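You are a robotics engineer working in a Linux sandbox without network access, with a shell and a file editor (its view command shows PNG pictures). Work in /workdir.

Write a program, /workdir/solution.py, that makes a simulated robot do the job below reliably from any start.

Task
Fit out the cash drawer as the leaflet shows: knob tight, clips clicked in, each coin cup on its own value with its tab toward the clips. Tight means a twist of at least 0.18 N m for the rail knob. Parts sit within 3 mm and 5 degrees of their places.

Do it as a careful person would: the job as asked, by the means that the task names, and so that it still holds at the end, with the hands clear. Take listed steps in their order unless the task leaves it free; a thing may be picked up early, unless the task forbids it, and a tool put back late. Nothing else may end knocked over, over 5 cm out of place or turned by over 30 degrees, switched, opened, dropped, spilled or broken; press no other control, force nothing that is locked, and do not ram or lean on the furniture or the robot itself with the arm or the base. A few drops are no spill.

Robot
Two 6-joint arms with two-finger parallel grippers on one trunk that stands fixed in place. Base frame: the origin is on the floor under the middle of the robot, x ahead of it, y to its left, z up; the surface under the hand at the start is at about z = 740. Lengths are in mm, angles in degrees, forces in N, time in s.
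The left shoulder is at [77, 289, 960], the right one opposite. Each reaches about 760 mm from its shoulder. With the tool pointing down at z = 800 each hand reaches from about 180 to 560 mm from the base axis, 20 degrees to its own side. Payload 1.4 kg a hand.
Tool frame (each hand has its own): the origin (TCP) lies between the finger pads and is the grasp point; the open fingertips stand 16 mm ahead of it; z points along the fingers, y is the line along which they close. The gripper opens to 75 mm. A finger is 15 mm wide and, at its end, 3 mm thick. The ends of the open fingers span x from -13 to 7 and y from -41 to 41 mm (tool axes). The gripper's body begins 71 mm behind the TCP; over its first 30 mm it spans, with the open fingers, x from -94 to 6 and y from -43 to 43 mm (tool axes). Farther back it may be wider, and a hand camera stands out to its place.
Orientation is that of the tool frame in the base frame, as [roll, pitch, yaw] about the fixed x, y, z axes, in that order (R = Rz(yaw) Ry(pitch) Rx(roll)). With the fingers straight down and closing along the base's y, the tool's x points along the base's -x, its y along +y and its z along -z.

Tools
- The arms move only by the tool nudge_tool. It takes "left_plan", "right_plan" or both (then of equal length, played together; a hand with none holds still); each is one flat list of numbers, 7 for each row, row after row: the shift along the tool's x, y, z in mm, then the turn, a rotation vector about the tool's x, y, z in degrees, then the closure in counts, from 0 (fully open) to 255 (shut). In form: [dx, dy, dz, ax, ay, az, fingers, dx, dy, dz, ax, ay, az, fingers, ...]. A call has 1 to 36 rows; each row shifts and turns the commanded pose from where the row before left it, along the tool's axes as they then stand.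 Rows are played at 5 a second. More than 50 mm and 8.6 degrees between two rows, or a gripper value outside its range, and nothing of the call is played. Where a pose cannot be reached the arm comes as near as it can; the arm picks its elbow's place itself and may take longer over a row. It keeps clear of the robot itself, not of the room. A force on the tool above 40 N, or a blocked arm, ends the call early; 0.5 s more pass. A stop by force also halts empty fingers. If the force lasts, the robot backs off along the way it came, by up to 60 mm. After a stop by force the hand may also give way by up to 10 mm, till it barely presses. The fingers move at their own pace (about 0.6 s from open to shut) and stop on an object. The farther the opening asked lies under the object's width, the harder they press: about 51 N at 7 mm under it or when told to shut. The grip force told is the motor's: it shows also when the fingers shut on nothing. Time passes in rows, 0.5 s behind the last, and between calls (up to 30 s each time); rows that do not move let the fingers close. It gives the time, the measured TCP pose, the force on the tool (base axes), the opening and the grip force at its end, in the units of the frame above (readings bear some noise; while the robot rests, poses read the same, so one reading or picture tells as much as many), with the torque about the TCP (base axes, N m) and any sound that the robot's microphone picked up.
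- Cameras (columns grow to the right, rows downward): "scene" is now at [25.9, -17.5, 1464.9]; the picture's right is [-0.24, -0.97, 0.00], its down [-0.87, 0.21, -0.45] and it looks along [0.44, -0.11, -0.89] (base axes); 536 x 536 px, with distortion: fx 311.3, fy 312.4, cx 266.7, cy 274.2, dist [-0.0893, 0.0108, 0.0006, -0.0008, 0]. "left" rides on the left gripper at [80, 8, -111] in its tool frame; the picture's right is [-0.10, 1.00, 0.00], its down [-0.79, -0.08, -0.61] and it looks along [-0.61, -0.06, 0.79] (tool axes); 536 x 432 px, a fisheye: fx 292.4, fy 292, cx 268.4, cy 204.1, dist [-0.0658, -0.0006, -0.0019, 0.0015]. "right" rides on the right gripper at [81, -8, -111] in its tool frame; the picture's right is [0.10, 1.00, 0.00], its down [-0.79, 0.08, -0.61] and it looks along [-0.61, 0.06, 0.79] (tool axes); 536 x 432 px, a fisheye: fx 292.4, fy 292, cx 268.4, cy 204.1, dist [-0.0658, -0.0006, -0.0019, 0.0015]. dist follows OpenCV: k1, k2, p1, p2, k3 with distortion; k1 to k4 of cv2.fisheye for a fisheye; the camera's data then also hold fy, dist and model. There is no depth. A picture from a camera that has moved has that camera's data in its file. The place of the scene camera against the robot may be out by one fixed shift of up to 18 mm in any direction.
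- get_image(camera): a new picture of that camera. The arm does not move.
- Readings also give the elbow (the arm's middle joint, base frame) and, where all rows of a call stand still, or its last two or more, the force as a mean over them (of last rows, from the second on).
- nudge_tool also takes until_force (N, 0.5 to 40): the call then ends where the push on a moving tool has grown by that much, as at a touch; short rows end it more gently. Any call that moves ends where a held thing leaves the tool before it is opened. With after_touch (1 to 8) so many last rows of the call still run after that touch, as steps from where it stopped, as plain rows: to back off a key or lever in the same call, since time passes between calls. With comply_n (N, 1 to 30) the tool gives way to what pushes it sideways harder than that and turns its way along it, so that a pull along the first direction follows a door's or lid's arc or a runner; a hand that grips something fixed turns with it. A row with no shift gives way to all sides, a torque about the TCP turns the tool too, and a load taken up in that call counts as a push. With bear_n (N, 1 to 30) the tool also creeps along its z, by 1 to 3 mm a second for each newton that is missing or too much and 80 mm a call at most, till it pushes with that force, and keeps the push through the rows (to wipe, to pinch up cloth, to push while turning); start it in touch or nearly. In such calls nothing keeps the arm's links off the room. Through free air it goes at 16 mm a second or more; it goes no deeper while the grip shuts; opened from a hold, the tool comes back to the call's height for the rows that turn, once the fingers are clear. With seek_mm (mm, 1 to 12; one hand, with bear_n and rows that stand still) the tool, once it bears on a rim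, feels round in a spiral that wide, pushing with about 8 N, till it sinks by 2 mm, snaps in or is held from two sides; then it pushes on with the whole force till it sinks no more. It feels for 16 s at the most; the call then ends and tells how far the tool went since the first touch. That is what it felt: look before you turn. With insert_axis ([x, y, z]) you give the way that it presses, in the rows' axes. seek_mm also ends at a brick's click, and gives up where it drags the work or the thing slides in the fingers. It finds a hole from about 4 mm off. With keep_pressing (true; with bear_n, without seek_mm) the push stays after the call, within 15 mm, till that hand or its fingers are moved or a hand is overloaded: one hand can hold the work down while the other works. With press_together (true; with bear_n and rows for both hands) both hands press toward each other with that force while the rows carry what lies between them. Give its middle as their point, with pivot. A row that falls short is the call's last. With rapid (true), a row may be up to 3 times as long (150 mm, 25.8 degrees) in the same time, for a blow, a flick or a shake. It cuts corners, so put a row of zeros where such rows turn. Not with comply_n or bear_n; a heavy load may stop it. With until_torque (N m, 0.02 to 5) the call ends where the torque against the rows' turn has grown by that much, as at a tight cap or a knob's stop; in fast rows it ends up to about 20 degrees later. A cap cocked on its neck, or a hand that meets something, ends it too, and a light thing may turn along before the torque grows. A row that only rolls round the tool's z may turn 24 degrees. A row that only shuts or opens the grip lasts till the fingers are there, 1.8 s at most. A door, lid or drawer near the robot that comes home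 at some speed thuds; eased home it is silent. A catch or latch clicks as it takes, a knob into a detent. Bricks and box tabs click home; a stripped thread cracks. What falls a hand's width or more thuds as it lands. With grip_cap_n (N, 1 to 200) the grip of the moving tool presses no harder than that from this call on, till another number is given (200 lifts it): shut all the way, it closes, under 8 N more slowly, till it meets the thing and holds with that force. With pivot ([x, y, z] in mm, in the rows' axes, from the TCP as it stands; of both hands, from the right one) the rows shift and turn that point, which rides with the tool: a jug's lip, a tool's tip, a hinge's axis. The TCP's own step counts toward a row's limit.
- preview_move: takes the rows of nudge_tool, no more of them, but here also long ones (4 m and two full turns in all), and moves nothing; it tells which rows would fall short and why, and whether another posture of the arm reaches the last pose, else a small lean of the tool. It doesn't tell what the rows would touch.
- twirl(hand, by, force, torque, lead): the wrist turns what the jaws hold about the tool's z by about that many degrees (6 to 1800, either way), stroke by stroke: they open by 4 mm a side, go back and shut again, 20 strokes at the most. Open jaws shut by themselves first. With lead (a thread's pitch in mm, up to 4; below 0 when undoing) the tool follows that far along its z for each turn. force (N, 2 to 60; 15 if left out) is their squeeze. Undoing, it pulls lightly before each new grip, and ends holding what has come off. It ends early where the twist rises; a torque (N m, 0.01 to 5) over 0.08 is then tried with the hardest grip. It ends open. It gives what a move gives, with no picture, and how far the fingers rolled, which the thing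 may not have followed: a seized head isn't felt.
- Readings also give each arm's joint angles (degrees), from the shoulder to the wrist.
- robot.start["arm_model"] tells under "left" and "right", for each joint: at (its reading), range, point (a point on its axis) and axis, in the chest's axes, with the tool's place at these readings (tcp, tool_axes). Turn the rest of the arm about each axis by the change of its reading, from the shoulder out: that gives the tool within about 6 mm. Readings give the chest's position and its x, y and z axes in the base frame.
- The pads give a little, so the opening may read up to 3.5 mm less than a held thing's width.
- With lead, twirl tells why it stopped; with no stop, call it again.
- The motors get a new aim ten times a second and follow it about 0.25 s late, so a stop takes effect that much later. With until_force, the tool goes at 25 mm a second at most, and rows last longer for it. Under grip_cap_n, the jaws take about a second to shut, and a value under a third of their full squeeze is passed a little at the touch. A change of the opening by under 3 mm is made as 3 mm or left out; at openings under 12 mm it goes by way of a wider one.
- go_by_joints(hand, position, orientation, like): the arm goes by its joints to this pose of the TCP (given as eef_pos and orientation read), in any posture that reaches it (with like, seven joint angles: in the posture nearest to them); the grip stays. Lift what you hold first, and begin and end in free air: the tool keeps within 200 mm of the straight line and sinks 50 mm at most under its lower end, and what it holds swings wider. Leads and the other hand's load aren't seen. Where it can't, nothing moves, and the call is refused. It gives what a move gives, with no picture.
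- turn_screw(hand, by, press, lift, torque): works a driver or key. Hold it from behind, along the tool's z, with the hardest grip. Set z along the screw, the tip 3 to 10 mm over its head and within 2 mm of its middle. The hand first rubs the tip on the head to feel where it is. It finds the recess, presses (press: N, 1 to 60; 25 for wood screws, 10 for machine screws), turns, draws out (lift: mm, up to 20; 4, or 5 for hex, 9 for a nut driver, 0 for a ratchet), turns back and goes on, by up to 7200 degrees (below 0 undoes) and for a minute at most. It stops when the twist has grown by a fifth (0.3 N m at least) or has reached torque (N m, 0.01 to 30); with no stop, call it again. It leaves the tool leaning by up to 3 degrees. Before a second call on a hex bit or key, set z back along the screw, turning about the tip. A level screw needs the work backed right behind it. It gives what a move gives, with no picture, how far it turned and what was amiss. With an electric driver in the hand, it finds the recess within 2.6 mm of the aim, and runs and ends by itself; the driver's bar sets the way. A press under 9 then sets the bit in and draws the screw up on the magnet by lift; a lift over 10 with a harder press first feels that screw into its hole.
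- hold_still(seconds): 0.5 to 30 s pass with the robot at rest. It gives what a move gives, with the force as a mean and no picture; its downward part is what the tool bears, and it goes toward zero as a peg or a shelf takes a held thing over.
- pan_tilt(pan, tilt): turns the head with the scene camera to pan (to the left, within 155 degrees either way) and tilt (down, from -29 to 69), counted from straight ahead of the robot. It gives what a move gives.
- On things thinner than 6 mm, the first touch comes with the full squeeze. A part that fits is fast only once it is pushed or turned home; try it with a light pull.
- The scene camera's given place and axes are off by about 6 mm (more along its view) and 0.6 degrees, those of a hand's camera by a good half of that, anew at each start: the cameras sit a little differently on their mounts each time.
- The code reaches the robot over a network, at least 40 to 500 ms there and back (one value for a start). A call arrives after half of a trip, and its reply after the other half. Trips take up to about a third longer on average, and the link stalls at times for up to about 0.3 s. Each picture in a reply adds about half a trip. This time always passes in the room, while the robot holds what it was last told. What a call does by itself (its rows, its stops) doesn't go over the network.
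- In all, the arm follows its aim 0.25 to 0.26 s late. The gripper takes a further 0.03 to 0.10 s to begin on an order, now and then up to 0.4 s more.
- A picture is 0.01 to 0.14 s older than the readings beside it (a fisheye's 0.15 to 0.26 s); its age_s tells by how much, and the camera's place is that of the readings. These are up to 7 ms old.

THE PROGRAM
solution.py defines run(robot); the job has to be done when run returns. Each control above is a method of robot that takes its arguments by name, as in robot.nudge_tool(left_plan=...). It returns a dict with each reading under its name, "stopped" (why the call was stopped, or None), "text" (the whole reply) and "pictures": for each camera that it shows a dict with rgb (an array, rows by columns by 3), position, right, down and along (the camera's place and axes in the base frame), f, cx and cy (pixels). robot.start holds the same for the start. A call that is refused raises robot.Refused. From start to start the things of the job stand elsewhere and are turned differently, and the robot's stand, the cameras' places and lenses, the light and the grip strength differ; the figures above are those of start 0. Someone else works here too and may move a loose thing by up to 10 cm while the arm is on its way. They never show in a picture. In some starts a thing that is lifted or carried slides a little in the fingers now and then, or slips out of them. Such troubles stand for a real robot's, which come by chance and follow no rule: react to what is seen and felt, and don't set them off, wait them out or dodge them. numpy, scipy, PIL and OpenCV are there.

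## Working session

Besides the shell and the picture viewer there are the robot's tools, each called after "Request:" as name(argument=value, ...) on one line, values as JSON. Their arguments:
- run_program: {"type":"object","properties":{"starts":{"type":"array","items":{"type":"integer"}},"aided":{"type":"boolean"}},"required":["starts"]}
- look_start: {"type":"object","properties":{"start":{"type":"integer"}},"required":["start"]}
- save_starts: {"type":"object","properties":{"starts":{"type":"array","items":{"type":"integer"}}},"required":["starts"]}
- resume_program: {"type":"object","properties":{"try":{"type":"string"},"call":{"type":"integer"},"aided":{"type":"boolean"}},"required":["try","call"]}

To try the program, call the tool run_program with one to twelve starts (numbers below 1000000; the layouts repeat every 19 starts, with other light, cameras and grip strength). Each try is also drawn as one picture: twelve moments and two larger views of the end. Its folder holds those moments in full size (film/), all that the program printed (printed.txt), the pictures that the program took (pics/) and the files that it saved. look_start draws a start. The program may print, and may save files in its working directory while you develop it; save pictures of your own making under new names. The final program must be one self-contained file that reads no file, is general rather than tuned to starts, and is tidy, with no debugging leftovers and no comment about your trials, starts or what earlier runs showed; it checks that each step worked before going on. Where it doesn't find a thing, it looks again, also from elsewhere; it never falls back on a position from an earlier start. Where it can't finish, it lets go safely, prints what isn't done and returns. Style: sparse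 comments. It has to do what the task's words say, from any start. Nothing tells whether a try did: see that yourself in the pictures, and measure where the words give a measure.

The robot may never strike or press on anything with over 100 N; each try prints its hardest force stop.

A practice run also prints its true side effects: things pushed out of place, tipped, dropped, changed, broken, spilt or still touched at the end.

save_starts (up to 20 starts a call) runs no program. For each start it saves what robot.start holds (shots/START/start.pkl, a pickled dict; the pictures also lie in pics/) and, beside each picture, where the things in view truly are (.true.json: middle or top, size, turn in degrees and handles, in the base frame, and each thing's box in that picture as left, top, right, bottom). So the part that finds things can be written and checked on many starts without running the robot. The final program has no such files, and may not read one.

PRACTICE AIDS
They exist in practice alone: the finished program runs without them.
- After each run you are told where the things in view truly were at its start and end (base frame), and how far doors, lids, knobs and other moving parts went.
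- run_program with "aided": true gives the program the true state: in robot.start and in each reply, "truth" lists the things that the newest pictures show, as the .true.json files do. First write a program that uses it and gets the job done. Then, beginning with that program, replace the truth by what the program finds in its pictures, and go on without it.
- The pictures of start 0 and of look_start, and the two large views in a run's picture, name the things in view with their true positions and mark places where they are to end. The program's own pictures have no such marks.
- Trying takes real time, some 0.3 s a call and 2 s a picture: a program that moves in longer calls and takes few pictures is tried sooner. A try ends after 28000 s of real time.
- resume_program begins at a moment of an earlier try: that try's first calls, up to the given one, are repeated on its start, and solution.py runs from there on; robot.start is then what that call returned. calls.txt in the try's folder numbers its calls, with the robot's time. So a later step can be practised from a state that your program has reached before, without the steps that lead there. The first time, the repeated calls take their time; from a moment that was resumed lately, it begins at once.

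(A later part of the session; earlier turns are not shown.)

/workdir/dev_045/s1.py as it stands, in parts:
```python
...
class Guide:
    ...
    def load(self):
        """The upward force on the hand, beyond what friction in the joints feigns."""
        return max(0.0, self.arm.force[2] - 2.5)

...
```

```bash
cd /workdir && ls dev && cat dev/s2.py
```

```text
a0.py
a1.py
base0.py
c1.py
dbg.py
e1.py
e10.py
e11.py
e12.py
e13.py
e14.py
e15.py
e2.py
e3.py
e4.py
e5.py
e6.py
e7.py
e8.py
e9.py
g0.py
g0_old.txt
glyph.py
k0.py
k1.py
k2.py
m0.py
m1.py
main.py
p0.py
s1.py
s2.py
s3.py
v0.py


def seat_divider(guide):
    """Dips the rear end and slides it into its slot up to the ledge, then feels for the front slot and levels out."""
    way = guide.arm.side
    guide.place, guide.point = -7.3 * SHIFT_X + 4.5 * PITCH, 62 * X
    guide.hover(43)
    guide.peck(38.7, None, SHIFT_Y, 0.7, 12)
    for _ in range(3):
        if guide.go(28) < 33:
            break
        guide.go(43)
        guide.place[0] -= 1.5
    guide.place[:2] += (3.5, 1.2 * way) - guide.offset()[:2]
    first = guide.place[1]
    for _ in range(16):
        guide.go(28, pace=1.5)
        x, y, _ = guide.offset()
        if x > -1.7:
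            break
        if y * way > 3.3 or (guide.place[1] - first) * way > 9:
            way = -way
        guide.place[1] += 2.2 * way
    if guide.offset()[0] < -3:
        raise Trouble("it does not find the rear slot")
    guide.goal = shifted(guide.goal, Y * 0.6 * (guide.offset()[1] - 1.1 * way))
    guide.place[1], guide.place[4] = 0.4 * way, 2.5
    guide.point = -62 * X
    guide.peck(32.6, None, 0.5 * SHIFT_Y - math.degrees(1 / 124) * YAW, 0.7, 12, lift=3, depth=5)
    guide.place[4], guide.point = 0, np.zeros(3)
    guide.place[0] -= 2
    for h in (19, 8, -3):
        if guide.go(h) > h + 6 and guide.go(h + 9, h - 3) > h + 6:
            raise Trouble("it sticks in the slots")


def seat_rail(guide):
    """Threads the rail on the stud, then turns it till it drops on the pegs. Fingers that reach below it let go early."""
    early = guide.goal[2, 3] - LEDGE
    guide.goal = shifted(guide.goal, -Z * early)
    guide.hover(24)
    guide.peck(19.8)
    guide.peck(8.5, -math.degrees(1 / 141) * YAW, None, 1.0, 12, beyond=141 * Y)
    guide.go(early - 2)
    return guide.goal


def press(cell, arm, W):
    """Presses down from W, ever harder, and tells whether that brought a click. It ends with a light load."""
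    clicks, start, down = cell.clicks, arm.W[2, 3], 3.0
    while down < 42:
        before = arm.force[2]
        stopped = arm.glide(shifted(W, -Z * down), None, 5)
        log("press", down, "F", arm.force, "sunk", start - arm.W[2, 3], "gap", arm.gap)  #D
        if stopped or cell.clicks > clicks or arm.force[2] > 32 or start - arm.W[2, 3] - BEND * arm.force[2] > 9:
            break
        down += 2.5 if arm.force[2] - before > 8 or np.linalg.norm(arm.force) > 22 else 4.5
    arm.play([blend(arm.aim, arm.reading, 0.85)] * 2, None, 8)
    return cell.clicks > clicks


def seat_clip(guide):
    """Puts the peg in its socket and presses till it clicks."""
    clicks = guide.cell.clicks
    enter_socket(guide)
    if guide.cell.clicks == clicks:
        press(guide.cell, guide.arm, guide.at(-2))
    guide.arm.held.fast = guide.cell.clicks > clicks


def press_clip(cell, clip):
    """Presses a clip that has not clicked home with the shut fingertips."""
    top, others = apply(clip.T, (0, 0, 17.4)), cell.standing(clip)
    turns = np.array([hand_down(yaw, tilt) for yaw in range(-90, 91, 15) for tilt in range(0, 53, 6)])
    poses = np.array([pose(top - R @ (np.clip(-25 * R[2, 0], -6, 5), 0, 16), R) for R in turns])
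    costs = np.array([strain(arm, poses, 30) for arm in cell.arms])
    for a, k in zip(*np.unravel_index(np.argsort(costs, axis=None), costs.shape)):
        if np.isfinite(costs[a, k]) and clearance(hand_at(poses[k], 0), others, 4) >= 4:
            arm, W = cell.arms[a], poses[k]
            cell.other(arm).park()
            arm.travel(arm.above(W, Z, 30), 0)
            arm.look()
            try:
                reach(arm, shifted(W, Z * 5), Z, (10, 0))
                clip.fast = press(cell, arm, W)
            finally:
                arm.withdraw(Z)
            return


def seat_cup(guide):
    """Keeps off the walls till it is between them, then slides down along them and feels for the gap between the ribs."""
    x, y = guide.goal[:2, 3]
    wall, side = (1 if x > -78 else -1) * SHIFT_X, np.sign(y) * (abs(y) > 75) * SHIFT_Y
    guide.place = off = -2 * wall - 0.7 * side
    guide.hover(46)
    for h, share in ((36, 1), (27, x > -78), (19, 0)):
        guide.place = off * share
        reached = guide.go(h)
        if reached > h + 2.5 and guide.load > 3:
            guide.peck(reached, play=1.5, tries=8, depth=5)
        else:
            guide.arm.correct(guide.at(h), 0.7)
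    guide.place = 4 * wall + 2 * side
    try:
        guide.peck(8.2, None, SHIFT_Y, 0.7, 10, sunk=2.5, depth=4.5, broad=True)
    except Trouble:
        guide.place = np.zeros(6)
        guide.peck(8.2, play=0.7, tries=20, sunk=2.5, depth=4.5, broad=True)
    middle = 0.5 * (guide.offset()[:2] - 2.3 * (wall + side)[:2])
    for _ in range(3):
        if np.abs(guide.offset()[:2] - middle).max() > 0.6:
            guide.place[:2] += np.clip(middle - guide.offset()[:2], -3, 3)
            guide.go(1)
    guide.go(-1.5)


def best_stroke(cell, shunned):
    """The arm, and the hand's poses along a long and easy clockwise stroke that it can give the knob on its stud."""
    found, others = [], cell.standing(cell.knob)
    turns = np.array([pose((RAIL_X, 0, RAIL_TOP), rz(-a)) for a in np.arange(0, 560, 8)])
    for arm in cell.arms:
        for tilt in np.arange(-30, 61, 7.5):
            R = hand_down(0, tilt)
            W = turns @ pose((0, 0, 19.5) - 10 * R[:, 2], R)
            q = np.array([arm.posture.joints(shifted(W, Z * up)) for up in (-6, 12)])
            fine = (slack(q).min(0) > 3) & (np.abs(np.diff(q[0], axis=0, prepend=q[0, :1])).max(1) < 25)
            costs = np.maximum(0, 50 - q[1, :, 2]) ** 2 / 25 + np.maximum(0, q[0, :, 3] - 68) ** 2 / 25 - 0.05 * slack(q).min(0)
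            costs += 6 * sum(other is arm and np.abs(q[0] - bad).max(1) < 12 for other, bad in shunned)
            for run in (20, 17, 14, 12, 10, 8, 6, 4):
                found += [(tilt ** 2 / 400 + costs[k:k + run].max() - 14 * math.log(run), arm, W[k:k + run])
                          for k in range(len(W) - run) if fine[k:k + run].all()]
    for _, arm, W in sorted(found, key=lambda f: f[0])[:400]:
        if all(clearance(hand_at(U, 50), others, 3) >= 3 for U in W[::-2]):
            return arm, W
    raise Trouble("no hand can turn it")


def seat_knob(guide):
    guide.hover(14)
    guide.peck(10.7, play=1.0, sunk=2.0)
    return shifted(guide.goal, Z * 6.7)


def on_stud(thing):
    x, y, z = thing.T[:3, 3] - (RAIL_X, 0, RAIL_TOP)
    return thing.part is KNOB and math.hypot(x, y) < 7 and -4 < z < 8.7 and thing.T[2, 2] > 0.98


def knob_height(cell, arm):
    """How far the knob stands above the rail."""
    knob = cell.knob
    T = pose((RAIL_X, 0, knob.T[2, 3]))
    sighting = Sighting(arm.look(cell.fixed[1:2]), KNOB, T, cell.seen(knob, arm), spread((0.5, 0.5, 2.5), 0.5))
    log("knob", sighting)  #D
    if sighting.score < SURE:
        knob.sure = False
        raise Trouble("it is not on the stud")
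    knob.T = pose(sighting.T[:3, 3])
    return knob.T[2, 3] - RAIL_TOP


def keep_on_stud(cell, arm):
    """A knob that has not caught the thread yet can ride up onto the stud. It is then seated anew before the fingers open."""
    inspect(cell, arm, arm.look(cell.fixed[1:2]))
    log("riding?", cell.knob.T[:3, 3])  #D
    if cell.knob.T[2, 3] > RAIL_TOP + 9.2:
        Guide(cell, arm, pose((RAIL_X, 0, RAIL_TOP), rz(heading(cell.knob.T[:3, 0])))).peck(10.7, play=1.0, sunk=2.0)
    cell.knob.T, arm.held, arm.trim = pose((RAIL_X, 0, RAIL_TOP + 6.7)), None, np.zeros(6)


def turn_knob(cell, arm, path, drag, loose):
    """One stroke and back. Gives the steps made, how far the knob drew the hand off its path and,
    where it stopped the hand, the twist beyond the joints' drag."""
    arm.play([arm.aim], [0])
    if not 19 < arm.gap < 29:
        raise Trouble("the fingers missed it")
    grip, onward = inv(arm.W) @ cell.knob.T, [shifted(W, -Z * (3.5 if loose else 2)) for W in path]
    stopped, most = arm.play(arm.paced(onward[:1] + onward, 1.7 if loose else 3.5), until_torque=0.45), 0.0
    at = int(np.argmin([gap_between(W, arm.W)[1] for W in path]))
    if stopped and "torque" not in stopped:
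        raise Trouble(stopped)
    if not stopped:
        drag.append(arm.torque[2])
    while stopped and at + 1 < len(path) and most < 0.36:
        at += 1
        arm.glide(path[at])
        most = max(most, arm.torque[2] - np.median(drag))
    log("stroke", at, "most %.2f" % most, arm.torque[2], arm.gap, arm.miss(path[at]))  #D
    if loose:
        arm.held, arm.grip, arm.width = cell.knob, grip, arm.gap
        keep_on_stud(cell, arm)
    drawn = -arm.miss(path[at])[:3]
    if stopped or np.linalg.norm(drawn) > 4:
        arm.play([arm.reading])
    arm.play([arm.aim], [50])
    back = [shifted(path[k], drawn * k / (at + 1)) for k in range(at, -1, -1)]
    if stopped := arm.play(arm.paced(back + path[:1], 5)):
        raise Trouble(stopped)
    return at, np.linalg.norm(drawn), most


def tighten(cell, shunned):
    """Turns the knob stroke by stroke till it is down on the rail and resists with about twice the twist asked."""
    arm, stroke = best_stroke(cell, shunned)
    log("STROKE", arm.name, len(stroke), arm.posture.joints(stroke[0]), arm.posture.joints(stroke[-1]))  #D
    shunned.append((arm, arm.posture.joints(stroke[0])))
    cell.other(arm).park()
    h, drag, checked, turned, astray = 6, [0.08], [], 0, True
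    try:
        while len(checked) < 20:
            if astray:
                arm.travel(arm.above(shifted(stroke[0], Z * h), Z, 35), 50)
                h = knob_height(cell, arm)
                reach(arm, shifted(stroke[0], Z * h), Z, (15, 0))
            arm.trim = np.zeros(6)
            path = [shifted(W, Z * max(0, h - 0.5 - turned / 360)) for W in stroke]
            at, drawn, most = turn_knob(cell, arm, path, drag, h > 5.2)
            turned += 8 * at
            if drawn > 5.5 and len(stroke) > 8:
                stroke = stroke[:2 * len(stroke) // 3]
            astray = np.linalg.norm(arm.miss(path[0])[:3]) > 5
            if astray:
                log("astray", arm.miss(path[0]))  #D
                arm.withdraw(Z, 30)
            if most or turned > 450 or at < 2:
                h, turned = knob_height(cell, arm), 0
                checked.append(h)
                if h < 2.8 and most > (0.36 if len(checked) < 14 else 0.24):
                    return
                if h > 2.8 and len(checked) > 3 and h > checked[-4] - 0.5:
                    break
        raise Trouble("it does not run down its thread")
    finally:
        if not arm.held:
            arm.play([arm.aim], [50])
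            arm.withdraw(Z, 35)
```

```bash
cd /workdir && cat dev/a1.py && cat dev/s3.py && cat dev/main.py
```

```text
class Trouble(Exception):
    """A step did not work out."""


def lowest(bodies):
    return min(apply(T, model.corners)[:, 2].min() for model, T in bodies)


def in_axes(R, root):
    return np.kron(np.eye(2), R) @ root


class Arm:
    """One arm with its camera. Poses named W are the hand's true ones, in the station's frame."""

    def __init__(self, cell, name):
        self.cell, self.name, self.side = cell, name, 1 if name == "left" else -1
        self.read(cell.robot.start)
        self.mount = self.stated_mount = inv(self.reading) @ View(cell.robot.start["pictures"][name]).T
        self.mount_root = in_axes(self.mount[:3, :3], spread((3, 3, 7), 0.4))
        self.rest = inverse(self.side, pose((300, 520 * self.side, 930), hand_down(30 * self.side)))
        self.aim, self.trim, self.closure, self.gain = self.reading, np.zeros(6), 0.0, np.ones(3)
        self.posture = self.held = self.grip = self.width = None

    def read(self, reply):
        self.told = dict(position=reply[self.name + "_eef_pos"], orientation=reply[self.name + "_orientation"],
                         like=reply[self.name + "_joint angles"])
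        self.reading = pose(self.told["position"], Rotation.from_euler("xyz", self.told["orientation"], degrees=True).as_matrix())
        self.q, self.gap = inverse(self.side, self.reading), reply[self.name + "_finger_gap"]
        self.force, self.torque = np.array(reply[self.name + "_force"]), np.array(reply[self.name + "_torque"])

    @property
    def W(self):
        return self.posture.true(self.q)

    def bodies(self, W, gap=None):
        held = [(self.held.part.model, W @ self.grip)] if self.held else []
        return hand_at(W, self.gap if gap is None else gap) + held

    def order(self, W):
        """The pose to command for the hand to be at W."""
        for share in (1, 0.5, 0):
            q = self.posture.joints(twist(share * self.trim, W[:3, 3]) @ W)
            if slack(q) > 0:
                return forward(self.side, q)
        raise Trouble("out of reach")

    def paced(self, path, step):
        """Poses to command along a path, so close that no joint but the last turns by more than step in a row."""
        counts = np.abs(np.diff(self.posture.joints(np.array(path))[:, :5], axis=0)).max(1) // step + 1
        return [self.order(blend(A, B, (i + 1) / n)) for A, B, n in zip(path, path[1:], counts) for i in range(int(n))]

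    def deck_room(self, W, gap):
        """How far the robot reckons the hand to be from its own deck, up to 28 mm. It won't go much nearer than 20."""
        q = self.posture.joints(W)
        near = slack(q) > 0 and apply(self.posture.from_base, W[:3, 3])[0] < 380
        return clearance(hand_at(forward(self.side, q), gap), [(DECK, HERE)], 28) if near else 28

    def play(self, poses, gaps=None, pace=45.0, swing=8.4, **options):
        """Plays commanded poses, each with an opening or None. Tells why the arm stopped early, if it did."""
        rows, last = [], self.aim
        for T, gap in zip(poses, gaps or [None] * len(poses)):
            if gap is not None:
                self.closure = float(np.clip(255 - gap * 255 / 75, 0, 255))
            far, turn = gap_between(last, T)
            count = max(1, math.ceil(far / pace), math.ceil(turn / swing))
            rows += [(blend(last, T, (i + 1) / count), self.closure) for i in range(count)]
            last = T
        for first in range(0, len(rows), 36):
            plan, last = [], self.aim
            for T, closure in rows[first:first + 36]:
                step, last = inv(last) @ T, T
                plan += [*map(float, step[:3, 3]), *map(float, rotvec(step[:3, :3])), closure]
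            reply = self.cell.call("nudge_tool", **{self.name + "_plan": plan}, **options)
            short = "out of reach" in reply["text"]
            self.aim = self.reading if reply["stopped"] or short else last
            if reply["stopped"]:
                log("STOP", self.name, reply["stopped"])  #D
                if "force on the tool" in reply["stopped"]:
                    self.anchor()
                return reply["stopped"]
            if short:
                log("STOP", self.name, [line for line in reply["text"].splitlines() if "out of reach" in line])  #D
                self.anchor()
                return "the arm fell short"

    def anchor(self):
        """Makes the commanded pose, from which rows count, the measured one again."""
        here = self.reading
        try:
            stopped = self.cell.call("go_by_joints", hand=self.name, **self.told)["stopped"]
        except Trouble:
            return
        self.aim = self.reading if stopped else here

    def glide(self, W, gap=None, pace=25.0, **options):
        return self.play([self.order(W)], [gap], pace, **options)

    def miss(self, W):
        here = self.W
        return np.r_[W[:3, 3] - here[:3, 3], rotvec(W[:3, :3] @ here[:3, :3].T)]

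    def correct(self, W, gain=1.0):
        """Lets later commands make up for what the hand now lacks of W."""
        self.trim = np.clip(self.trim + self.miss(W) * np.repeat((gain, 0.7), 3), *np.outer((-1, 1), np.repeat((7, 2), 3)))

    def above(self, W, way, far):
        """The pose that far from W along the way, drawn toward the shoulder if it is out of reach."""
        inward = unit((apply(self.posture.base, self.posture.foot) - W[:3, 3]) * (1, 1, 0))
        poses = (shifted(W, way * far + inward * far * pull) for pull in (0, 0.1, 0.2, 0.35, 0.6, 1, -0.3, -0.6))
        return next((U for U in poses if slack(self.posture.joints(U)) > 1), W)

    def raised(self, W, height):
        up = max(0.0, height - lowest(self.bodies(W)))
        return [self.above(W, Z, min(up, 30)), self.above(W, Z, up)]

    def arc(self, A, B):
        """Hand poses from A to B with the joints turning evenly."""
        first, last = self.posture.joints(A), self.posture.joints(B)
        count = max(1, math.ceil(np.abs(last - first).max() / 7.5))
        while True:
            path = [self.posture.true(first + (last - first) * i / count) for i in range(count + 1)]
            if all(far < 44 and turn < 8.2 for far, turn in map(gap_between, path, path[1:])):
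                return path[1:]
            count += 1

    def routes(self, A, B):
        """Ways from A to B as rise, passage and descent, plain ones first."""
        far, turn = gap_between(A, B)
        if far < 130 and turn < 35:
            yield [], [blend(A, B, t) for t in np.linspace(0, 1, int(far / 20 + turn / 6) + 2)[1:]], []
        for height in (92, 140, 200):
            rise, descent = self.raised(A, height), self.raised(B, height)[::-1]
            yield rise, self.arc(rise[-1], descent[0]), descent[1:] + [B]
            middle = (self.posture.joints(rise[-1]) + self.posture.joints(descent[0])) / 2
            middle[1:5] = 20, 85, 60, 0
            middle = self.posture.true(middle)
            yield rise, self.arc(rise[-1], middle) + self.arc(middle, descent[0]), descent[1:] + [B]

    def travel(self, W, gap=None):
        """Goes to W by a way that is clear of all that is known."""
        self.trim, start = np.zeros(6), self.W
        if slack(self.posture.joints(W)) < 0.5:
            raise Trouble("out of reach")
        if slack(self.q) < 0.5:
            start = self.posture.true(np.clip(self.q, LOW + (1, 1, 23, 1, 1, 1), HIGH - 1))
        others, wide = self.cell.obstacles(self), max(self.gap, gap or 0)

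        def free(U):
            return clearance(self.bodies(U, wide), others, 14)

        for rise, passage, descent in self.routes(start, W):
            need = min(12, free(rise[-1] if rise else start) - 1, free(passage[-1]) - 1)
            if all(slack(self.posture.joints(U)) > 0.3 for U in rise + passage + descent) and all(
                    free(U) >= max(need, 3 if rise else 1) for U in passage):
                path = rise + (passage if rise else passage[-1:]) + descent
                path = [U for U, before in zip(path, [start] + path) if max(gap_between(U, before)) > 0.3] or [W]
                stopped = self.play([self.order(U) for U in path], [None] * min(len(rise), len(path) - 1) + [gap] * len(path))
                self.check_hold()
                if not stopped and np.linalg.norm(self.miss(W)[:3]) > 14:
                    self.anchor()
                    stopped = self.glide(W)
                if stopped or np.linalg.norm(self.miss(W)[:3]) > 14:
                    raise Trouble(stopped or "the arm fell short")
                return
        raise Trouble("no free way")

    @property
    def parked(self):
        return np.abs(self.q - self.rest).max() < 5

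    def park(self):
        if not self.parked:
            self.travel(self.posture.true(self.rest))

    def close(self, thing, hold):
        """Grips the thing, which the pads then centre and square."""
        self.play([self.aim], [0])
        log("closed", self.gap, hold.width)  #D
        if not max(0.5, 0 if hold.rough else hold.width - 4.5) < self.gap < hold.width + 3:
            self.play([self.aim], [max(hold.gap, self.gap + 6)])
            raise Trouble("the fingers missed it")
        pads = inv(self.W) @ thing.T @ hold.G
        turn = np.degrees(np.cross(pads[:3, 1], Y)) * (not hold.rough)
        square = twist(np.r_[0, -apply(pads, 12 * Z)[1], 0, turn], apply(pads, 12 * Z))
        self.held, self.grip, self.width = thing, square @ pads @ inv(hold.G), self.gap

    def check_hold(self):
        if self.held and self.gap < max(0.45, 0.4 * self.width - 1):
            thing, self.held = self.held, None
            thing.T = self.W @ self.grip
            self.cell.lose(thing)
            raise Trouble("it slipped out")

    def withdraw(self, way, far=42):
        W, self.trim = self.W, np.zeros(6)
        self.play([self.order(self.above(W, way, far * share)) for share in (0.5, 1)], None, 15)

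    def picture(self):
        time.sleep(0.25)
        view = View(self.cell.call("get_image", camera=self.name)["pictures"][self.name])
        self.reading = view.T @ inv(self.stated_mount)
        self.q = inverse(self.side, self.reading)
        return view

    def calibrate(self):
        """Finds how the camera sits on the hand from the fingers in a picture."""
        view = self.picture()
        view.T = self.mount
        hand = [(make_hand(round(self.gap, 1)), HERE)]
        fit = Fit([(view, [(BOARD, inv(self.W))])], hand, self.mount[:3, 3], self.mount_root, spacing=3)
        log("mount", self.name, self.mount_root @ fit.z, fit.support, fit.seen)  #D
        if fit.support > 0.35:
            z, information = fit.tempered(40)
            self.mount = inv(twist(self.mount_root @ z, self.mount[:3, 3])) @ self.mount
            self.mount_root = self.mount_root @ np.linalg.cholesky(np.linalg.inv(information))
        return fit.support > 0.35

    def locate(self, view, marks):
        W = self.posture.foresee(self.q)
        view.T = W @ self.mount
        others = [body for body in self.cell.seen(None, self) if all(body[0] is not model for model, _ in marks)]
        vague = np.linalg.norm(self.posture.root[:3]) > 6
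        fit = Fit([(view, others)], marks, W[:3, 3], self.posture.root, starts=6 if vague else 3)
        view.placed = fit.seen > (120 if vague else 20) and fit.support > (0.42 if vague else 0.3)
        log("look", self.name, W[:3, 3], "fix", self.posture.root @ fit.z, "sup %.2f" % fit.support, fit.seen, view.placed)  #D
        return fit

    def look(self, marks=None):
        """A picture, with the camera placed by the marks in it: by default the board and the drawer."""
        view, cell = self.picture(), self.cell
        marks = cell.fixed[:2] if marks is None else marks
        if marks:
            fit = self.locate(view, marks)
            if fit.seen >= 150 and fit.support < 0.45:
                first, placed, cov = fit, view.placed, self.posture.cov.copy()
                self.posture.doubt(5, 0.7)
                fit = self.locate(view, marks)
                if placed and not (view.placed and fit.support > first.support + 0.12):
                    self.posture.cov = cov
                    fit = self.locate(view, marks)
            if view.placed:
                z, information = fit.tempered(30)
                self.posture.learn(-z, information)
        view.T = self.W @ self.mount
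        if self.held:
            self.held.T = self.W @ self.grip
        self.gain = balance(view, cell.seen(None, self), self.gain)
        return view


def sits(cell, view, arm, thing, goal):
    """Updates the thing from a picture, and tells whether it is at its goal."""
    part, others = thing.part, cell.seen(thing, arm)
    there = Sighting(view, part, goal, others, spread((1.2, 1.2, 0.8), (0.7, 0.7, 1.5)))
    free = track(view, part, there.T, others)
    best = free if free.score > there.score + 0.08 else there
    far, turn = difference(part, best.T, goal)
    log("sits", thing.name, there, free, far, turn)  #D
    thing.T, thing.sure = best.T, best.score > 0.5
    return thing.sure and far < (5 if part is KNOB else 2.7) and turn < 4.5


def fit(cell, thing, goals, seat, fees=0.0, tries=10):
    """Brings the thing to one of the goals, and tells whether it is seen to sit there."""
    shunned, fumbles, blanks = [], 0, 0
    for _ in range(tries):
        arm, leg = cell.holder(thing), None
        try:
            if blanks > 3 or not arm and not cell.find(thing):
                break
            if not arm and on_stud(thing):
                thing.done = True
                return True
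            planner = Planner(cell, thing, goals, fees, shunned)
            if arm and fumbles > 1:
                leg, fumbles = planner.plan(arm, True), 0
            leg = leg or planner.plan(arm) or (planner.anyhow() if not arm and 0 < blanks < 3 else None)
            log("PLAN", thing.name, leg)  #D
            if not leg:
                thing.sure, blanks = False, blanks + (not arm)
                if arm:
                    put_away(cell, arm)
                continue
            if not arm:
                fumbles = 0
                if not take(cell, thing, leg.take):
                    continue
            if not leg.put:
                blanks += 1
                put_away(cell, leg.take.arm)
                continue
            if leg.meeting is not None:
                hand_over(cell, leg)
            arm = leg.put.arm
            rest = (seat if leg.final else set_down)(Guide(cell, arm, leg.put.T))
            let_go(arm, leg.put.gap, leg.put.way)
            view, goal = arm.look(), leg.put.T if rest is None else rest
            if leg.final and (sits(cell, view, arm, thing, goal) or thing.fast):
                thing.T, thing.sure, thing.done = goal, True, True
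                return True
            thing.sure = cell.spot(view, arm, thing, 1)
        except Trouble as trouble:
            print("%s: %s" % (thing.name, trouble))
            log("TROUBLE", thing.name, trouble)  #D
            fumbles += 1 + ("force on the tool" in str(trouble))
            if leg and not arm:
                shunned.append(leg.take.W)
            if leg and leg.meeting is not None:
                shunned.append(leg.meeting)
    if arm := cell.holder(thing):
        put_away(cell, arm)
    return False


def fit_dividers(cell):
    for divider in sorted(cell.dividers, key=lambda t: t.centre[1] if t.sure else 1e4):
        taken = [round(t.T[1, 3]) for t in cell.dividers if t.done]
        slots = [y for y in (-75, 0, 75) if y not in taken]
        if not divider.done:
            fit(cell, divider, [pose((39.6, slots[0], FLOOR), rz(a)) for a in (0, 180)], seat_divider)
    return all(t.done for t in cell.dividers)


def fit_rail(cell):
    return cell.rail.done or fit(cell, cell.rail, [pose((RAIL_X, 0, LEDGE + up), rz(-90)) for up in (0, 4.3)], seat_rail, (0, 0.8))


def fit_knob(cell):
    knob, shunned, goals = cell.knob, [], [pose((RAIL_X, 0, RAIL_TOP), rz(a)) for a in range(0, 360, 15)]
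    for _ in range(4):
        if not knob.fast and (knob.done or fit(cell, knob, goals, seat_knob)):
            try:
                tighten(cell, shunned)
                knob.fast = True
            except Trouble as trouble:
                print("knob: %s" % trouble)
                log("TROUBLE", trouble)  #D
                knob.done = knob.sure and not cell.holder(knob)
    return knob.fast


def fit_clips(cell):
    """Clips behind the rail go first, while the way over it is free. Those from the holder go to the farthest socket first,
    so that a nearer one can serve as a stop, but they leave the farthest ones to clips that lie about."""
    def order(clip):
        return (3, 0) if clip.T is None else (1 if clip.at_home else 0 if clip.centre[0] > 150 else 2, clip.centre[1])

    for choosy in (True, False):
        for clip in sorted(cell.clips, key=order):
            if not clip.done:
                sockets = [T[1, 3] for T in cell.free_sockets(clip)]
                if choosy and clip.at_home:
                    strays = sum(not t.done and order(t)[0] > 1 for t in cell.clips)
                    sockets = [sockets[max(0, len(sockets) - 1 - strays)]]
                fit(cell, clip, [pose((RAIL_X, y, RAIL_TOP)) for y in sockets], seat_clip, np.subtract(sockets, sockets[-1]) / 50)
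            if clip.done and not clip.fast:
                press_clip(cell, clip)
    return all(t.done and t.fast for t in cell.clips)


def check(cell):
    """Looks at each fitted part once more, and again from another side at one that seems amiss."""
    doubtful = [thing for thing in cell.things if thing.done]
    for target in ((-70, -75, 20), (50, -75, 30), (-70, 75, 20), (50, 75, 30)):
        arm, view = cell.look_at(target, ranges=(115, 150))
        for thing in [t for t in doubtful if np.linalg.norm(t.centre - target) < 110]:
            goal = thing.T
            if sits(cell, view, arm, thing, goal):
                doubtful.remove(thing)
            thing.T, thing.sure = goal, True
    for thing in doubtful:
        goal, past, thing.done = thing.T, [], False
        while not thing.done and len(past) < 2:
            thing.T = goal
            arm, view = cell.look_at(thing.centre, None, past, thing=thing)
            past.append(view.T[:3, 3])
            thing.done = sits(cell, view, arm, thing, goal) or thing.fast


def fit_cups(cell):
    for x, paints in CUP_ROWS:
        for paint, y in list(zip(paints, COLUMNS))[::-1] * 2:
            if not cell.cups[paint].done:
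                fit(cell, cell.cups[paint], [pose((x, y, FLOOR))], seat_cup)
    check(cell)
    return all(cup.done for cup in cell.cups.values())


def attempt(step, *arguments):
    try:
        return step(*arguments)
    except Exception as trouble:
        print("%s: %s" % (step.__name__, trouble))
        log("TROUBLE", step.__name__, trouble, "" if isinstance(trouble, Trouble) else "CRASH " + traceback.format_exc())  #D


def leave(cell):
    """Lets go of whatever is still held and takes the hands away."""
    for arm in cell.arms:
        if arm.held:
            attempt(put_away, cell, arm)
    for arm in cell.arms * 2:
        if arm.posture and not arm.parked:
            attempt(arm.park)


def run(robot):
    cell = Cell(robot)
    try:
        if not resumed(cell):  #D
            cell.begin()  #U
        for step in (fit_dividers, fit_rail, fit_knob, fit_clips, fit_cups):
            if not any(attempt(step, cell) for _ in range(3)):
                break
            log("=====", step.__name__)  #D
    except Trouble as trouble:
        print("Stopped:", trouble)
    finally:
        leave(cell)
    undone = [t.name for t in cell.things if not (t.done and (t.fast or t.part not in (KNOB, CLIP)))]
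    print("Not done: " + ", ".join(undone) if undone else "The drawer is fitted out.")
```

```bash
cd /workdir && ls runs | tail -15; ls runs/046_start77 | head; sed -n 135,215p runs/046_start77/calls.txt | cut -c1-200; cat mk.sh; cat dev/dbg.py
```

```text
043_start55
043_start56
044_start43
046_start69
046_start70
046_start71
046_start72
046_start73
046_start74
046_start75
046_start76
046_start77
046_start78
046_start79
046_start80
calls.txt
film
film.png
pics
printed.txt
solution.py
135 248.1 s nudge_tool
136 248.7 s get_image
137 249.9 s nudge_tool
138 251.5 s nudge_tool
139 253.6 s nudge_tool
140 255.2 s nudge_tool
141 255.8 s get_image
142 258.7 s nudge_tool
143 259.3 s get_image
144 260.6 s nudge_tool
145 261.6 s nudge_tool
146 262.8 s nudge_tool
147 267.7 s nudge_tool
148 268.2 s get_image
149 270.1 s nudge_tool
150 274.9 s nudge_tool
151 276.3 s nudge_tool
152 281.1 s nudge_tool
153 281.6 s get_image
154 283.6 s nudge_tool
155 288.4 s nudge_tool
156 289.6 s nudge_tool
157 294.8 s nudge_tool
158 295.4 s get_image
159 297.3 s nudge_tool
160 302.2 s nudge_tool
161 302.7 s get_image
162 304.2 s nudge_tool
163 309.1 s nudge_tool
164 309.6 s get_image
165 311.5 s nudge_tool
166 316.4 s nudge_tool
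167 317.7 s nudge_tool
168 322.5 s nudge_tool
169 323.1 s get_image
170 324.6 s nudge_tool
171 329.4 s nudge_tool
172 331.2 s nudge_tool
173 336.0 s nudge_tool
174 336.6 s get_image
175 337.8 s nudge_tool
176 339.5 s nudge_tool
177 344.3 s nudge_tool
178 345.9 s nudge_tool
179 346.4 s get_image
180 347.7 s nudge_tool
181 348.3 s get_image
182 349.6 s nudge_tool
183 350.6 s nudge_tool
184 351.7 s nudge_tool
185 353.0 s nudge_tool
186 357.8 s nudge_tool
187 359.5 s nudge_tool
188 364.3 s nudge_tool
189 365.9 s nudge_tool
190 366.9 s nudge_tool
191 367.5 s get_image
192 368.9 s nudge_tool
193 369.9 s nudge_tool
194 370.9 s nudge_tool
195 372.1 s nudge_tool
196 377.4 s nudge_tool
197 379.0 s nudge_tool
198 383.9 s nudge_tool
199 385.5 s nudge_tool
200 386.6 s nudge_tool
201 387.1 s get_image
202 388.4 s nudge_tool
203 389.4 s nudge_tool
204 390.5 s nudge_tool
205 391.9 s nudge_tool
206 396.7 s nudge_tool
207 398.4 s nudge_tool
208 403.2 s nudge_tool
209 404.9 s nudge_tool
210 405.4 s get_image
211 406.7 s nudge_tool
212 407.3 s get_image
213 408.5 s nudge_tool
214 409.6 s nudge_tool
215 410.6 s nudge_tool
#!/bin/bash
cd /workdir/dev; cat k0.py k1.py v0.py k2.py glyph.py m0.py m1.py p0.py g0.py a1.py c1.py $(ls s?.py 2>/dev/null) dbg.py "$@" > ../solution.py; cd ..; python -m py_compile solution.py


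import os, pickle, traceback
np.set_printoptions(precision=1, suppress=True, linewidth=200)
CLOCK = {"t": 0.0, "n": 0}


def log(*items):
    print("%.0f #%d" % (CLOCK["t"], CLOCK["n"]), *items, file=open("log.txt", "a"))


def brief(T):
    return "%s r%s" % (T[:3, 3], rotvec(T[:3, :3]))


Sighting.__str__ = lambda s: "<%.2f sup%.2f n%d col%.2f bl%.2f sh%.2f %s>" % (s.score, s.fit.support, s.fit.seen, s.colour, s.blotchy, s.share, brief(s.T))
Hold.__str__ = lambda h: "<%s c%.2f tilt%.0f tip%s y%s gap%.0f>" % (h.arm.name, h.cost, np.degrees(np.arccos(-h.W[2, 2])), apply(inv(h.T) @ h.W, (0, 0, 16)), (inv(h.T) @ h.W)[:3, 1], h.gap)
Leg.__str__ = lambda l: "%s -> %s %s%s%s" % (l.take, l.put, "ROUGH " * bool(l.take.rough), "PASS " * (l.meeting is not None), "goal" if l.final else "STOP") + (brief(l.put.T) if l.put else "")
_call, _look = Cell.call, Arm.look


def state_of(cell):
    return dict(things=[(t.T, t.sure, t.done, t.fast) for t in cell.things], leaflet=[T for _, T in cell.fixed[2:]], trunk=cell.trunk and cell.trunk[1],
                scene_pose=getattr(cell, "scene_pose", None), scene_gain=cell.scene_gain,
                arms=[({k: v for k, v in vars(a).items() if k not in ("cell", "posture", "held")}, a.posture and dict(vars(a.posture)),
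                       a.held and cell.things.index(a.held)) for a in cell.arms])


def restore(cell, s):
    for t, v in zip(cell.things, s["things"]):
        t.T, t.sure, t.done, t.fast = (*v, False)[:4]
    cell.fixed += [(LEAFLET, T) for T in s["leaflet"]]
    cell.trunk, cell.scene_pose, cell.scene_gain = (TRUNK, s["trunk"]), s["scene_pose"], s["scene_gain"]
    for a, (v, p, h) in zip(cell.arms, s["arms"]):
        vars(a).update(v)
        a.posture = Posture(a.side, HERE)
        vars(a.posture).update(p)
        a.held = None if h is None else cell.things[h]


def call(cell, name, **arguments):
    os.makedirs("state", exist_ok=True)
    pickle.dump(state_of(cell), open("state/%d.pkl" % CLOCK["n"], "wb"))
    reply = _call(cell, name, **arguments)
    CLOCK["t"], CLOCK["n"] = reply.get("time_s", CLOCK["t"]), CLOCK["n"] + 1
    cell.reply = reply
    for line in reply["text"].split("\n"):
        if "sound" in line or "heard" in line:
            log("SOUND", line)
    return reply


Cell.call = call


def resumed(cell):
    if cell.robot.start["time_s"] == 0:
        return False
    folder, n = open("/workdir/resume.txt").read().split()
    restore(cell, pickle.load(open("/workdir/runs/%s/state/%s.pkl" % (folder, n), "rb")))
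    CLOCK["n"] = int(n)
    for a in cell.arms:
        a.read(cell.robot.start)
    return True


_init = Cell.__init__


def init(cell, robot):
    if robot.start["time_s"] > 0:
        robot.start["pictures"] = pickle.load(open("/workdir/shots/0/start.pkl", "rb"))["pictures"]
    _init(cell, robot)


Cell.__init__ = init


def truth(cell, word):
    o = inv(cell.trunk[1])[:3, 3]
    o = np.array([round((o[0] - 25 + 4) / 50) * 50 + 25, round((o[1] - 10) / 50) * 50 + 10, 754])
    return [(np.array(t["centre"]) - o, {k: v for k, v in t.items() if k not in ("centre", "name", "box", "size")}) for t in cell.reply.get("truth", []) if word in t["name"]]
```

```bash
cd /workdir && ls runs/046_start77/pics | tr '\n' ' ' | cut -c1-2500; cat runs/046_start77/printed.txt; cat show.py; sed -n 215,330p runs/046_start77/calls.txt | tr '\n' ';' | sed 's/nudge_tool/n/g; s/get_image/IMG/g'
```

```text
000_left.json 000_left.png 000_right.json 000_right.png 000_scene.json 000_scene.png 005_scene.json 005_scene.png 008_left.json 008_left.png 011_left.json 011_left.png 013_left.json 013_left.png 016_left.json 016_left.png 018_left.json 018_left.png 023_right.json 023_right.png 025_right.json 025_right.png 028_right.json 028_right.png 031_right.json 031_right.png 034_right.json 034_right.png 036_right.json 036_right.png 040_right.json 040_right.png 042_right.json 042_right.png 045_right.json 045_right.png 048_right.json 048_right.png 050_right.json 050_right.png 057_right.json 057_right.png 060_left.json 060_left.png 062_right.json 062_right.png 076_right.json 076_right.png 080_right.json 080_right.png 086_right.json 086_right.png 088_left.json 088_left.png 091_right.json 091_right.png 106_right.json 106_right.png 110_left.json 110_left.png 115_left.json 115_left.png 118_right.json 118_right.png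 120_left.json 120_left.png 135_left.json 135_left.png 139_left.json 139_left.png 144_left.json 144_left.png 147_left.json 147_left.png 154_left.json 154_left.png 158_right.json 158_right.png 163_right.json 163_right.png 166_right.json 166_right.png 171_right.json 171_right.png 173_right.json 173_right.png 179_right.json 179_right.png 185_right.json 185_right.png 191_right.json 191_right.png 194_right.json 194_right.png 198_right.json 198_right.png 203_right.json 203_right.png 209_right.json 209_right.png 214_right.json 214_right.png 217_right.json 217_right.png 228_right.json 228_right.png 239_right.json 239_right.png 248_right.json 248_right.png 250_right.json 250_right.png 261_right.json 261_right.png 273_right.json 273_right.png 279_right.json 279_right.png 284_right.json 284_right.png 289_right.json 289_right.png 301_right.json 301_right.png 306_right.json 306_right.png 319_right.json 319_right.png 333_right.json 333_right.png 338_right.json 338_right.png 343_right.json 343_right.png 348_right.json 348_right.png 362_right.json 362_right.png 367_right.json 367_right.png 372_right.json 372_right.png 378_right.json 378_right.png 383_right.json 383_right.png 
knob: the fingers met something
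knob: the fingers met something
knob: the fingers met something
knob: the fingers met something
knob: the fingers met something
knob: the fingers met something
knob: the fingers met something
knob: the fingers met something
knob: the fingers met something
knob: the fingers met something
knob: the fingers met something
knob: the fingers met something
Not done: knob, clip, clip, clip, clip, white cup, grey cup, red cup, blue cup, orange cup, green cup, yellow cup, purple cup
import sys,os
exec(open('lib.py').read())
src=open('dev/a1.py').read()+open('dev/c1.py').read()
def state(run,n): return pickle.load(open(f'runs/{run}/state/{n if os.path.exists(f"runs/{run}/state/{n}.pkl") else n-1}.pkl','rb'))
PARTS=[DIVIDER]*3+[RAIL,KNOB]+[CLIP]*4+list(CUPS.values())
def picture(run,n):
    calls=[int(l.split()[0]) for l in open(f'runs/{run}/calls.txt') if 'get_image' in l]
    files=sorted((f for f in glob.glob(f'runs/{run}/pics/*.png') if '/000_' not in f),key=lambda f:int(f.split('/')[-1].split('_')[0]))
    return files[calls.index(n)-len(calls)]
def shot(run,n,marks=True,s=2,crop=None,gamma=.7):
    f=picture(run,n); v=load(f); v.name='#%d....'%n; st=state(run,n); bodies=[]
    if 'scene' in f: v.T=st['scene_pose']@v.T; others=[]
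    else:
        a,p,h=st['arms'][0 if 'left' in f else 1]; P=Posture(a['side'],HERE); vars(P).update(p); W=P.true(a['q']); v.T=W@a['mount']; others=[(make_hand(round(a['gap'])),W)]; v.W=W
    v.bodies=[(BOARD,HERE),(DRAWER,HERE)]+[(pt.model,t[0]) for pt,t in zip(PARTS,st['things']) if t[0] is not None]; v.others=others; v.st=st
    if crop and v.fisheye: crop=(536-crop[2],432-crop[3],536-crop[0],432-crop[1])
    return v if marks is None else draw(v,v.bodies if marks else [],others,s,gamma,crop)
if __name__=='__main__':
    run=glob.glob('runs/'+sys.argv[1]+'*')[0][5:]; opts=dict(a.split('=') for a in sys.argv[2:] if '=' in a); ns=[int(a) for a in sys.argv[2:] if '=' not in a]
    crop=eval(opts.get('crop','None')); ims=[shot(run,n,int(m),float(opts.get('s',1.2)),crop,float(opts.get('g',.7))) for m in opts.get('m','1') for n in ns]
    cv2.imwrite('v/a.png',tile(ims,int(opts.get('c',2))))
215 410.6 s n;216 412.0 s n;217 417.7 s n;218 419.4 s n;219 424.2 s n;220 426.0 s n;221 427.0 s n;222 427.6 s IMG;223 428.9 s n;224 430.1 s n;225 431.1 s n;226 432.1 s n;227 433.5 s n;228 438.4 s n;229 440.0 s n;230 444.9 s n;231 446.5 s n;232 447.6 s n;233 448.1 s IMG;234 449.4 s n;235 450.4 s n;236 452.0 s n;237 453.3 s n;238 453.9 s IMG;239 455.1 s n;240 456.1 s n;241 458.0 s n;242 459.4 s n;243 460.0 s IMG;244 461.3 s n;245 462.3 s n;246 464.0 s n;247 465.9 s n;248 466.6 s IMG;249 468.1 s n;250 469.1 s n;251 470.2 s n;252 471.2 s n;253 472.9 s n;254 479.0 s n;255 480.7 s n;256 485.6 s n;257 487.3 s n;258 488.3 s n;259 488.9 s IMG;260 490.2 s n;261 491.2 s n;262 492.9 s n;263 494.1 s n;264 494.7 s IMG;265 496.2 s n;266 497.2 s n;267 498.3 s n;268 499.3 s n;269 500.4 s n;270 501.6 s n;271 506.4 s n;272 508.1 s n;273 513.0 s n;274 514.6 s n;275 515.6 s n;276 516.2 s IMG;277 517.7 s n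;278 518.7 s n;279 519.9 s n;280 520.9 s n;281 522.0 s n;282 523.2 s n;283 528.8 s n;284 529.9 s n;285 531.9 s n;286 536.8 s n;287 538.4 s n;288 539.5 s n;289 540.0 s IMG;290 541.3 s n;291 542.4 s n;292 544.0 s n;293 545.3 s n;294 545.9 s IMG;295 547.3 s n;296 548.4 s n;297 550.1 s n;298 551.5 s n;299 552.1 s IMG;300 553.6 s n;301 554.6 s n;302 556.5 s n;303 558.4 s n;304 559.0 s IMG;305 560.5 s n;306 561.5 s n;307 562.6 s n;308 563.6 s n;309 564.6 s n;310 566.4 s n;311 572.4 s n;312 573.5 s n;313 574.7 s n;314 579.5 s n;315 581.1 s n;316 582.1 s n;317 582.7 s IMG;318 584.0 s n;319 585.2 s n;320 586.8 s n;321 588.0 s n;322 588.6 s IMG;323 590.1 s n;324 591.1 s n;325 592.8 s n;326 594.0 s n;327 594.6 s IMG;328 596.0 s n;329 597.0 s n;330 598.6 s n;
```

```bash
cd /workdir && python - <<'E'
import cv2,glob,json,numpy as np
run='046_start77'
calls=[int(l.split()[0]) for l in open(f'runs/{run}/calls.txt') if 'get_image' in l]
files=sorted((f for f in glob.glob(f'runs/{run}/pics/*.png') if '/000_' not in f),key=lambda f:int(f.split('/')[-1].split('_')[0]))
ims=[]
for n in calls:
    if n>=141:
        f=files[calls.index(n)-len(calls)]; j=json.load(open(f[:-3]+'json'))
        print(n,f.split('/')[-1],np.round(j['position'],1),np.round(j['along'],2),np.round(j['right'],2))
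for n in (179,181,191,233,238,259):
    f=files[calls.index(n)-len(calls)]
    im=cv2.imread(f)[::-1,::-1].copy(); cv2.putText(im,str(n),(5,25),0,.8,(0,255,255),2); ims.append(im)
cv2.imwrite('v/a.png',np.vstack([np.hstack(ims[:3]),np.hstack(ims[3:])]))
E
```

```text
141 171_right.png [ 375.7 -186.7 1001.8] [ 0.48  0.34 -0.81] [-0.58  0.82  0.  ]
143 173_right.png [ 461.9 -235.2  981.9] [-0.14  0.68 -0.72] [-0.98 -0.2   0.01]
148 179_right.png [381.1 -63.6 942.8] [ 0.44 -0.56 -0.7 ] [ 0.77  0.64 -0.03]
153 185_right.png [380.2 -62.9 944.4] [ 0.44 -0.56 -0.71] [ 0.77  0.64 -0.03]
158 191_right.png [380.3 -63.4 944.8] [ 0.44 -0.55 -0.71] [ 0.77  0.64 -0.03]
161 194_right.png [ 460.9 -236.2  948.4] [-0.14  0.68 -0.72] [-0.98 -0.19  0.01]
164 198_right.png [379.6 -64.4 946.5] [ 0.44 -0.55 -0.71] [ 0.76  0.65 -0.03]
169 203_right.png [379.6 -64.6 946.5] [ 0.44 -0.54 -0.72] [ 0.76  0.65 -0.02]
174 209_right.png [380.1 -64.8 947.7] [ 0.43 -0.54 -0.72] [ 0.76  0.64 -0.02]
179 214_right.png [ 462.3 -242.1  981.5] [-0.14  0.68 -0.72] [-0.98 -0.19  0.01]
181 217_right.png [ 462.9 -238.4  985.1] [-0.14  0.68 -0.72] [-0.98 -0.2   0.01]
191 228_right.png [ 462.5 -237.7  985.8] [-0.14  0.68 -0.72] [-0.98 -0.2   0.  ]
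201 239_right.png [ 462.  -239.5  985.7] [-0.14  0.68 -0.72] [-0.98 -0.19  0.01]
210 248_right.png [ 462.4 -242.7  984.7] [-0.14  0.68 -0.72] [-0.98 -0.19  0.01]
212 250_right.png [ 462.2 -239.9  984.3] [-0.14  0.68 -0.72] [-0.98 -0.19  0.01]
222 261_right.png [ 461.3 -240.   986.7] [-0.14  0.68 -0.72] [-0.98 -0.2   0.01]
233 273_right.png [ 460.9 -240.8  986.9] [-0.14  0.68 -0.72] [-0.98 -0.2   0.01]
238 279_right.png [ 434.8 -240.8  989.5] [ 0.05  0.7  -0.72] [-1.    0.07  0.01]
243 284_right.png [ 414.  -221.1 1001.8] [ 0.2   0.56 -0.8 ] [-0.94  0.35  0.01]
248 289_right.png [ 463.6 -265.1  959.4] [-0.16  0.84 -0.52] [-0.98 -0.19 -0.01]
259 301_right.png [ 462.9 -265.   956.5] [-0.16  0.84 -0.52] [-0.98 -0.19 -0.01]
264 306_right.png [ 461.7 -239.4  989.9] [-0.14  0.69 -0.71] [-0.98 -0.2   0.  ]
276 319_right.png [ 462.1 -240.6  985.7] [-0.14  0.68 -0.72] [-0.98 -0.2   0.  ]
289 333_right.png [ 461.5 -242.4  987.2] [-0.14  0.68 -0.72] [-0.98 -0.2   0.  ]
294 338_right.png [ 434.4 -242.2  991.2] [ 0.05  0.7  -0.72] [-1.    0.07  0.01]
299 343_right.png [ 413.9 -221.8 1003.4] [ 0.2   0.56 -0.8 ] [-0.94  0.34  0.01]
304 348_right.png [ 462.4 -266.4  960.9] [-0.16  0.84 -0.52] [-0.98 -0.19 -0.01]
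317 362_right.png [ 462.9 -266.3  955.8] [-0.16  0.84 -0.52] [-0.98 -0.2  -0.01]
322 367_right.png [ 461.2 -239.4  990.2] [-0.15  0.68 -0.71] [-0.98 -0.21  0.01]
327 372_right.png [ 433.7 -243.2  990.4] [ 0.04  0.7  -0.72] [-1.    0.07  0.01]
332 378_right.png [ 413.8 -223.  1002.8] [ 0.2   0.56 -0.8 ] [-0.94  0.35  0.01]
337 383_right.png [ 462.1 -266.2  960.8] [-0.16  0.84 -0.52] [-0.98 -0.19 -0.01]
```

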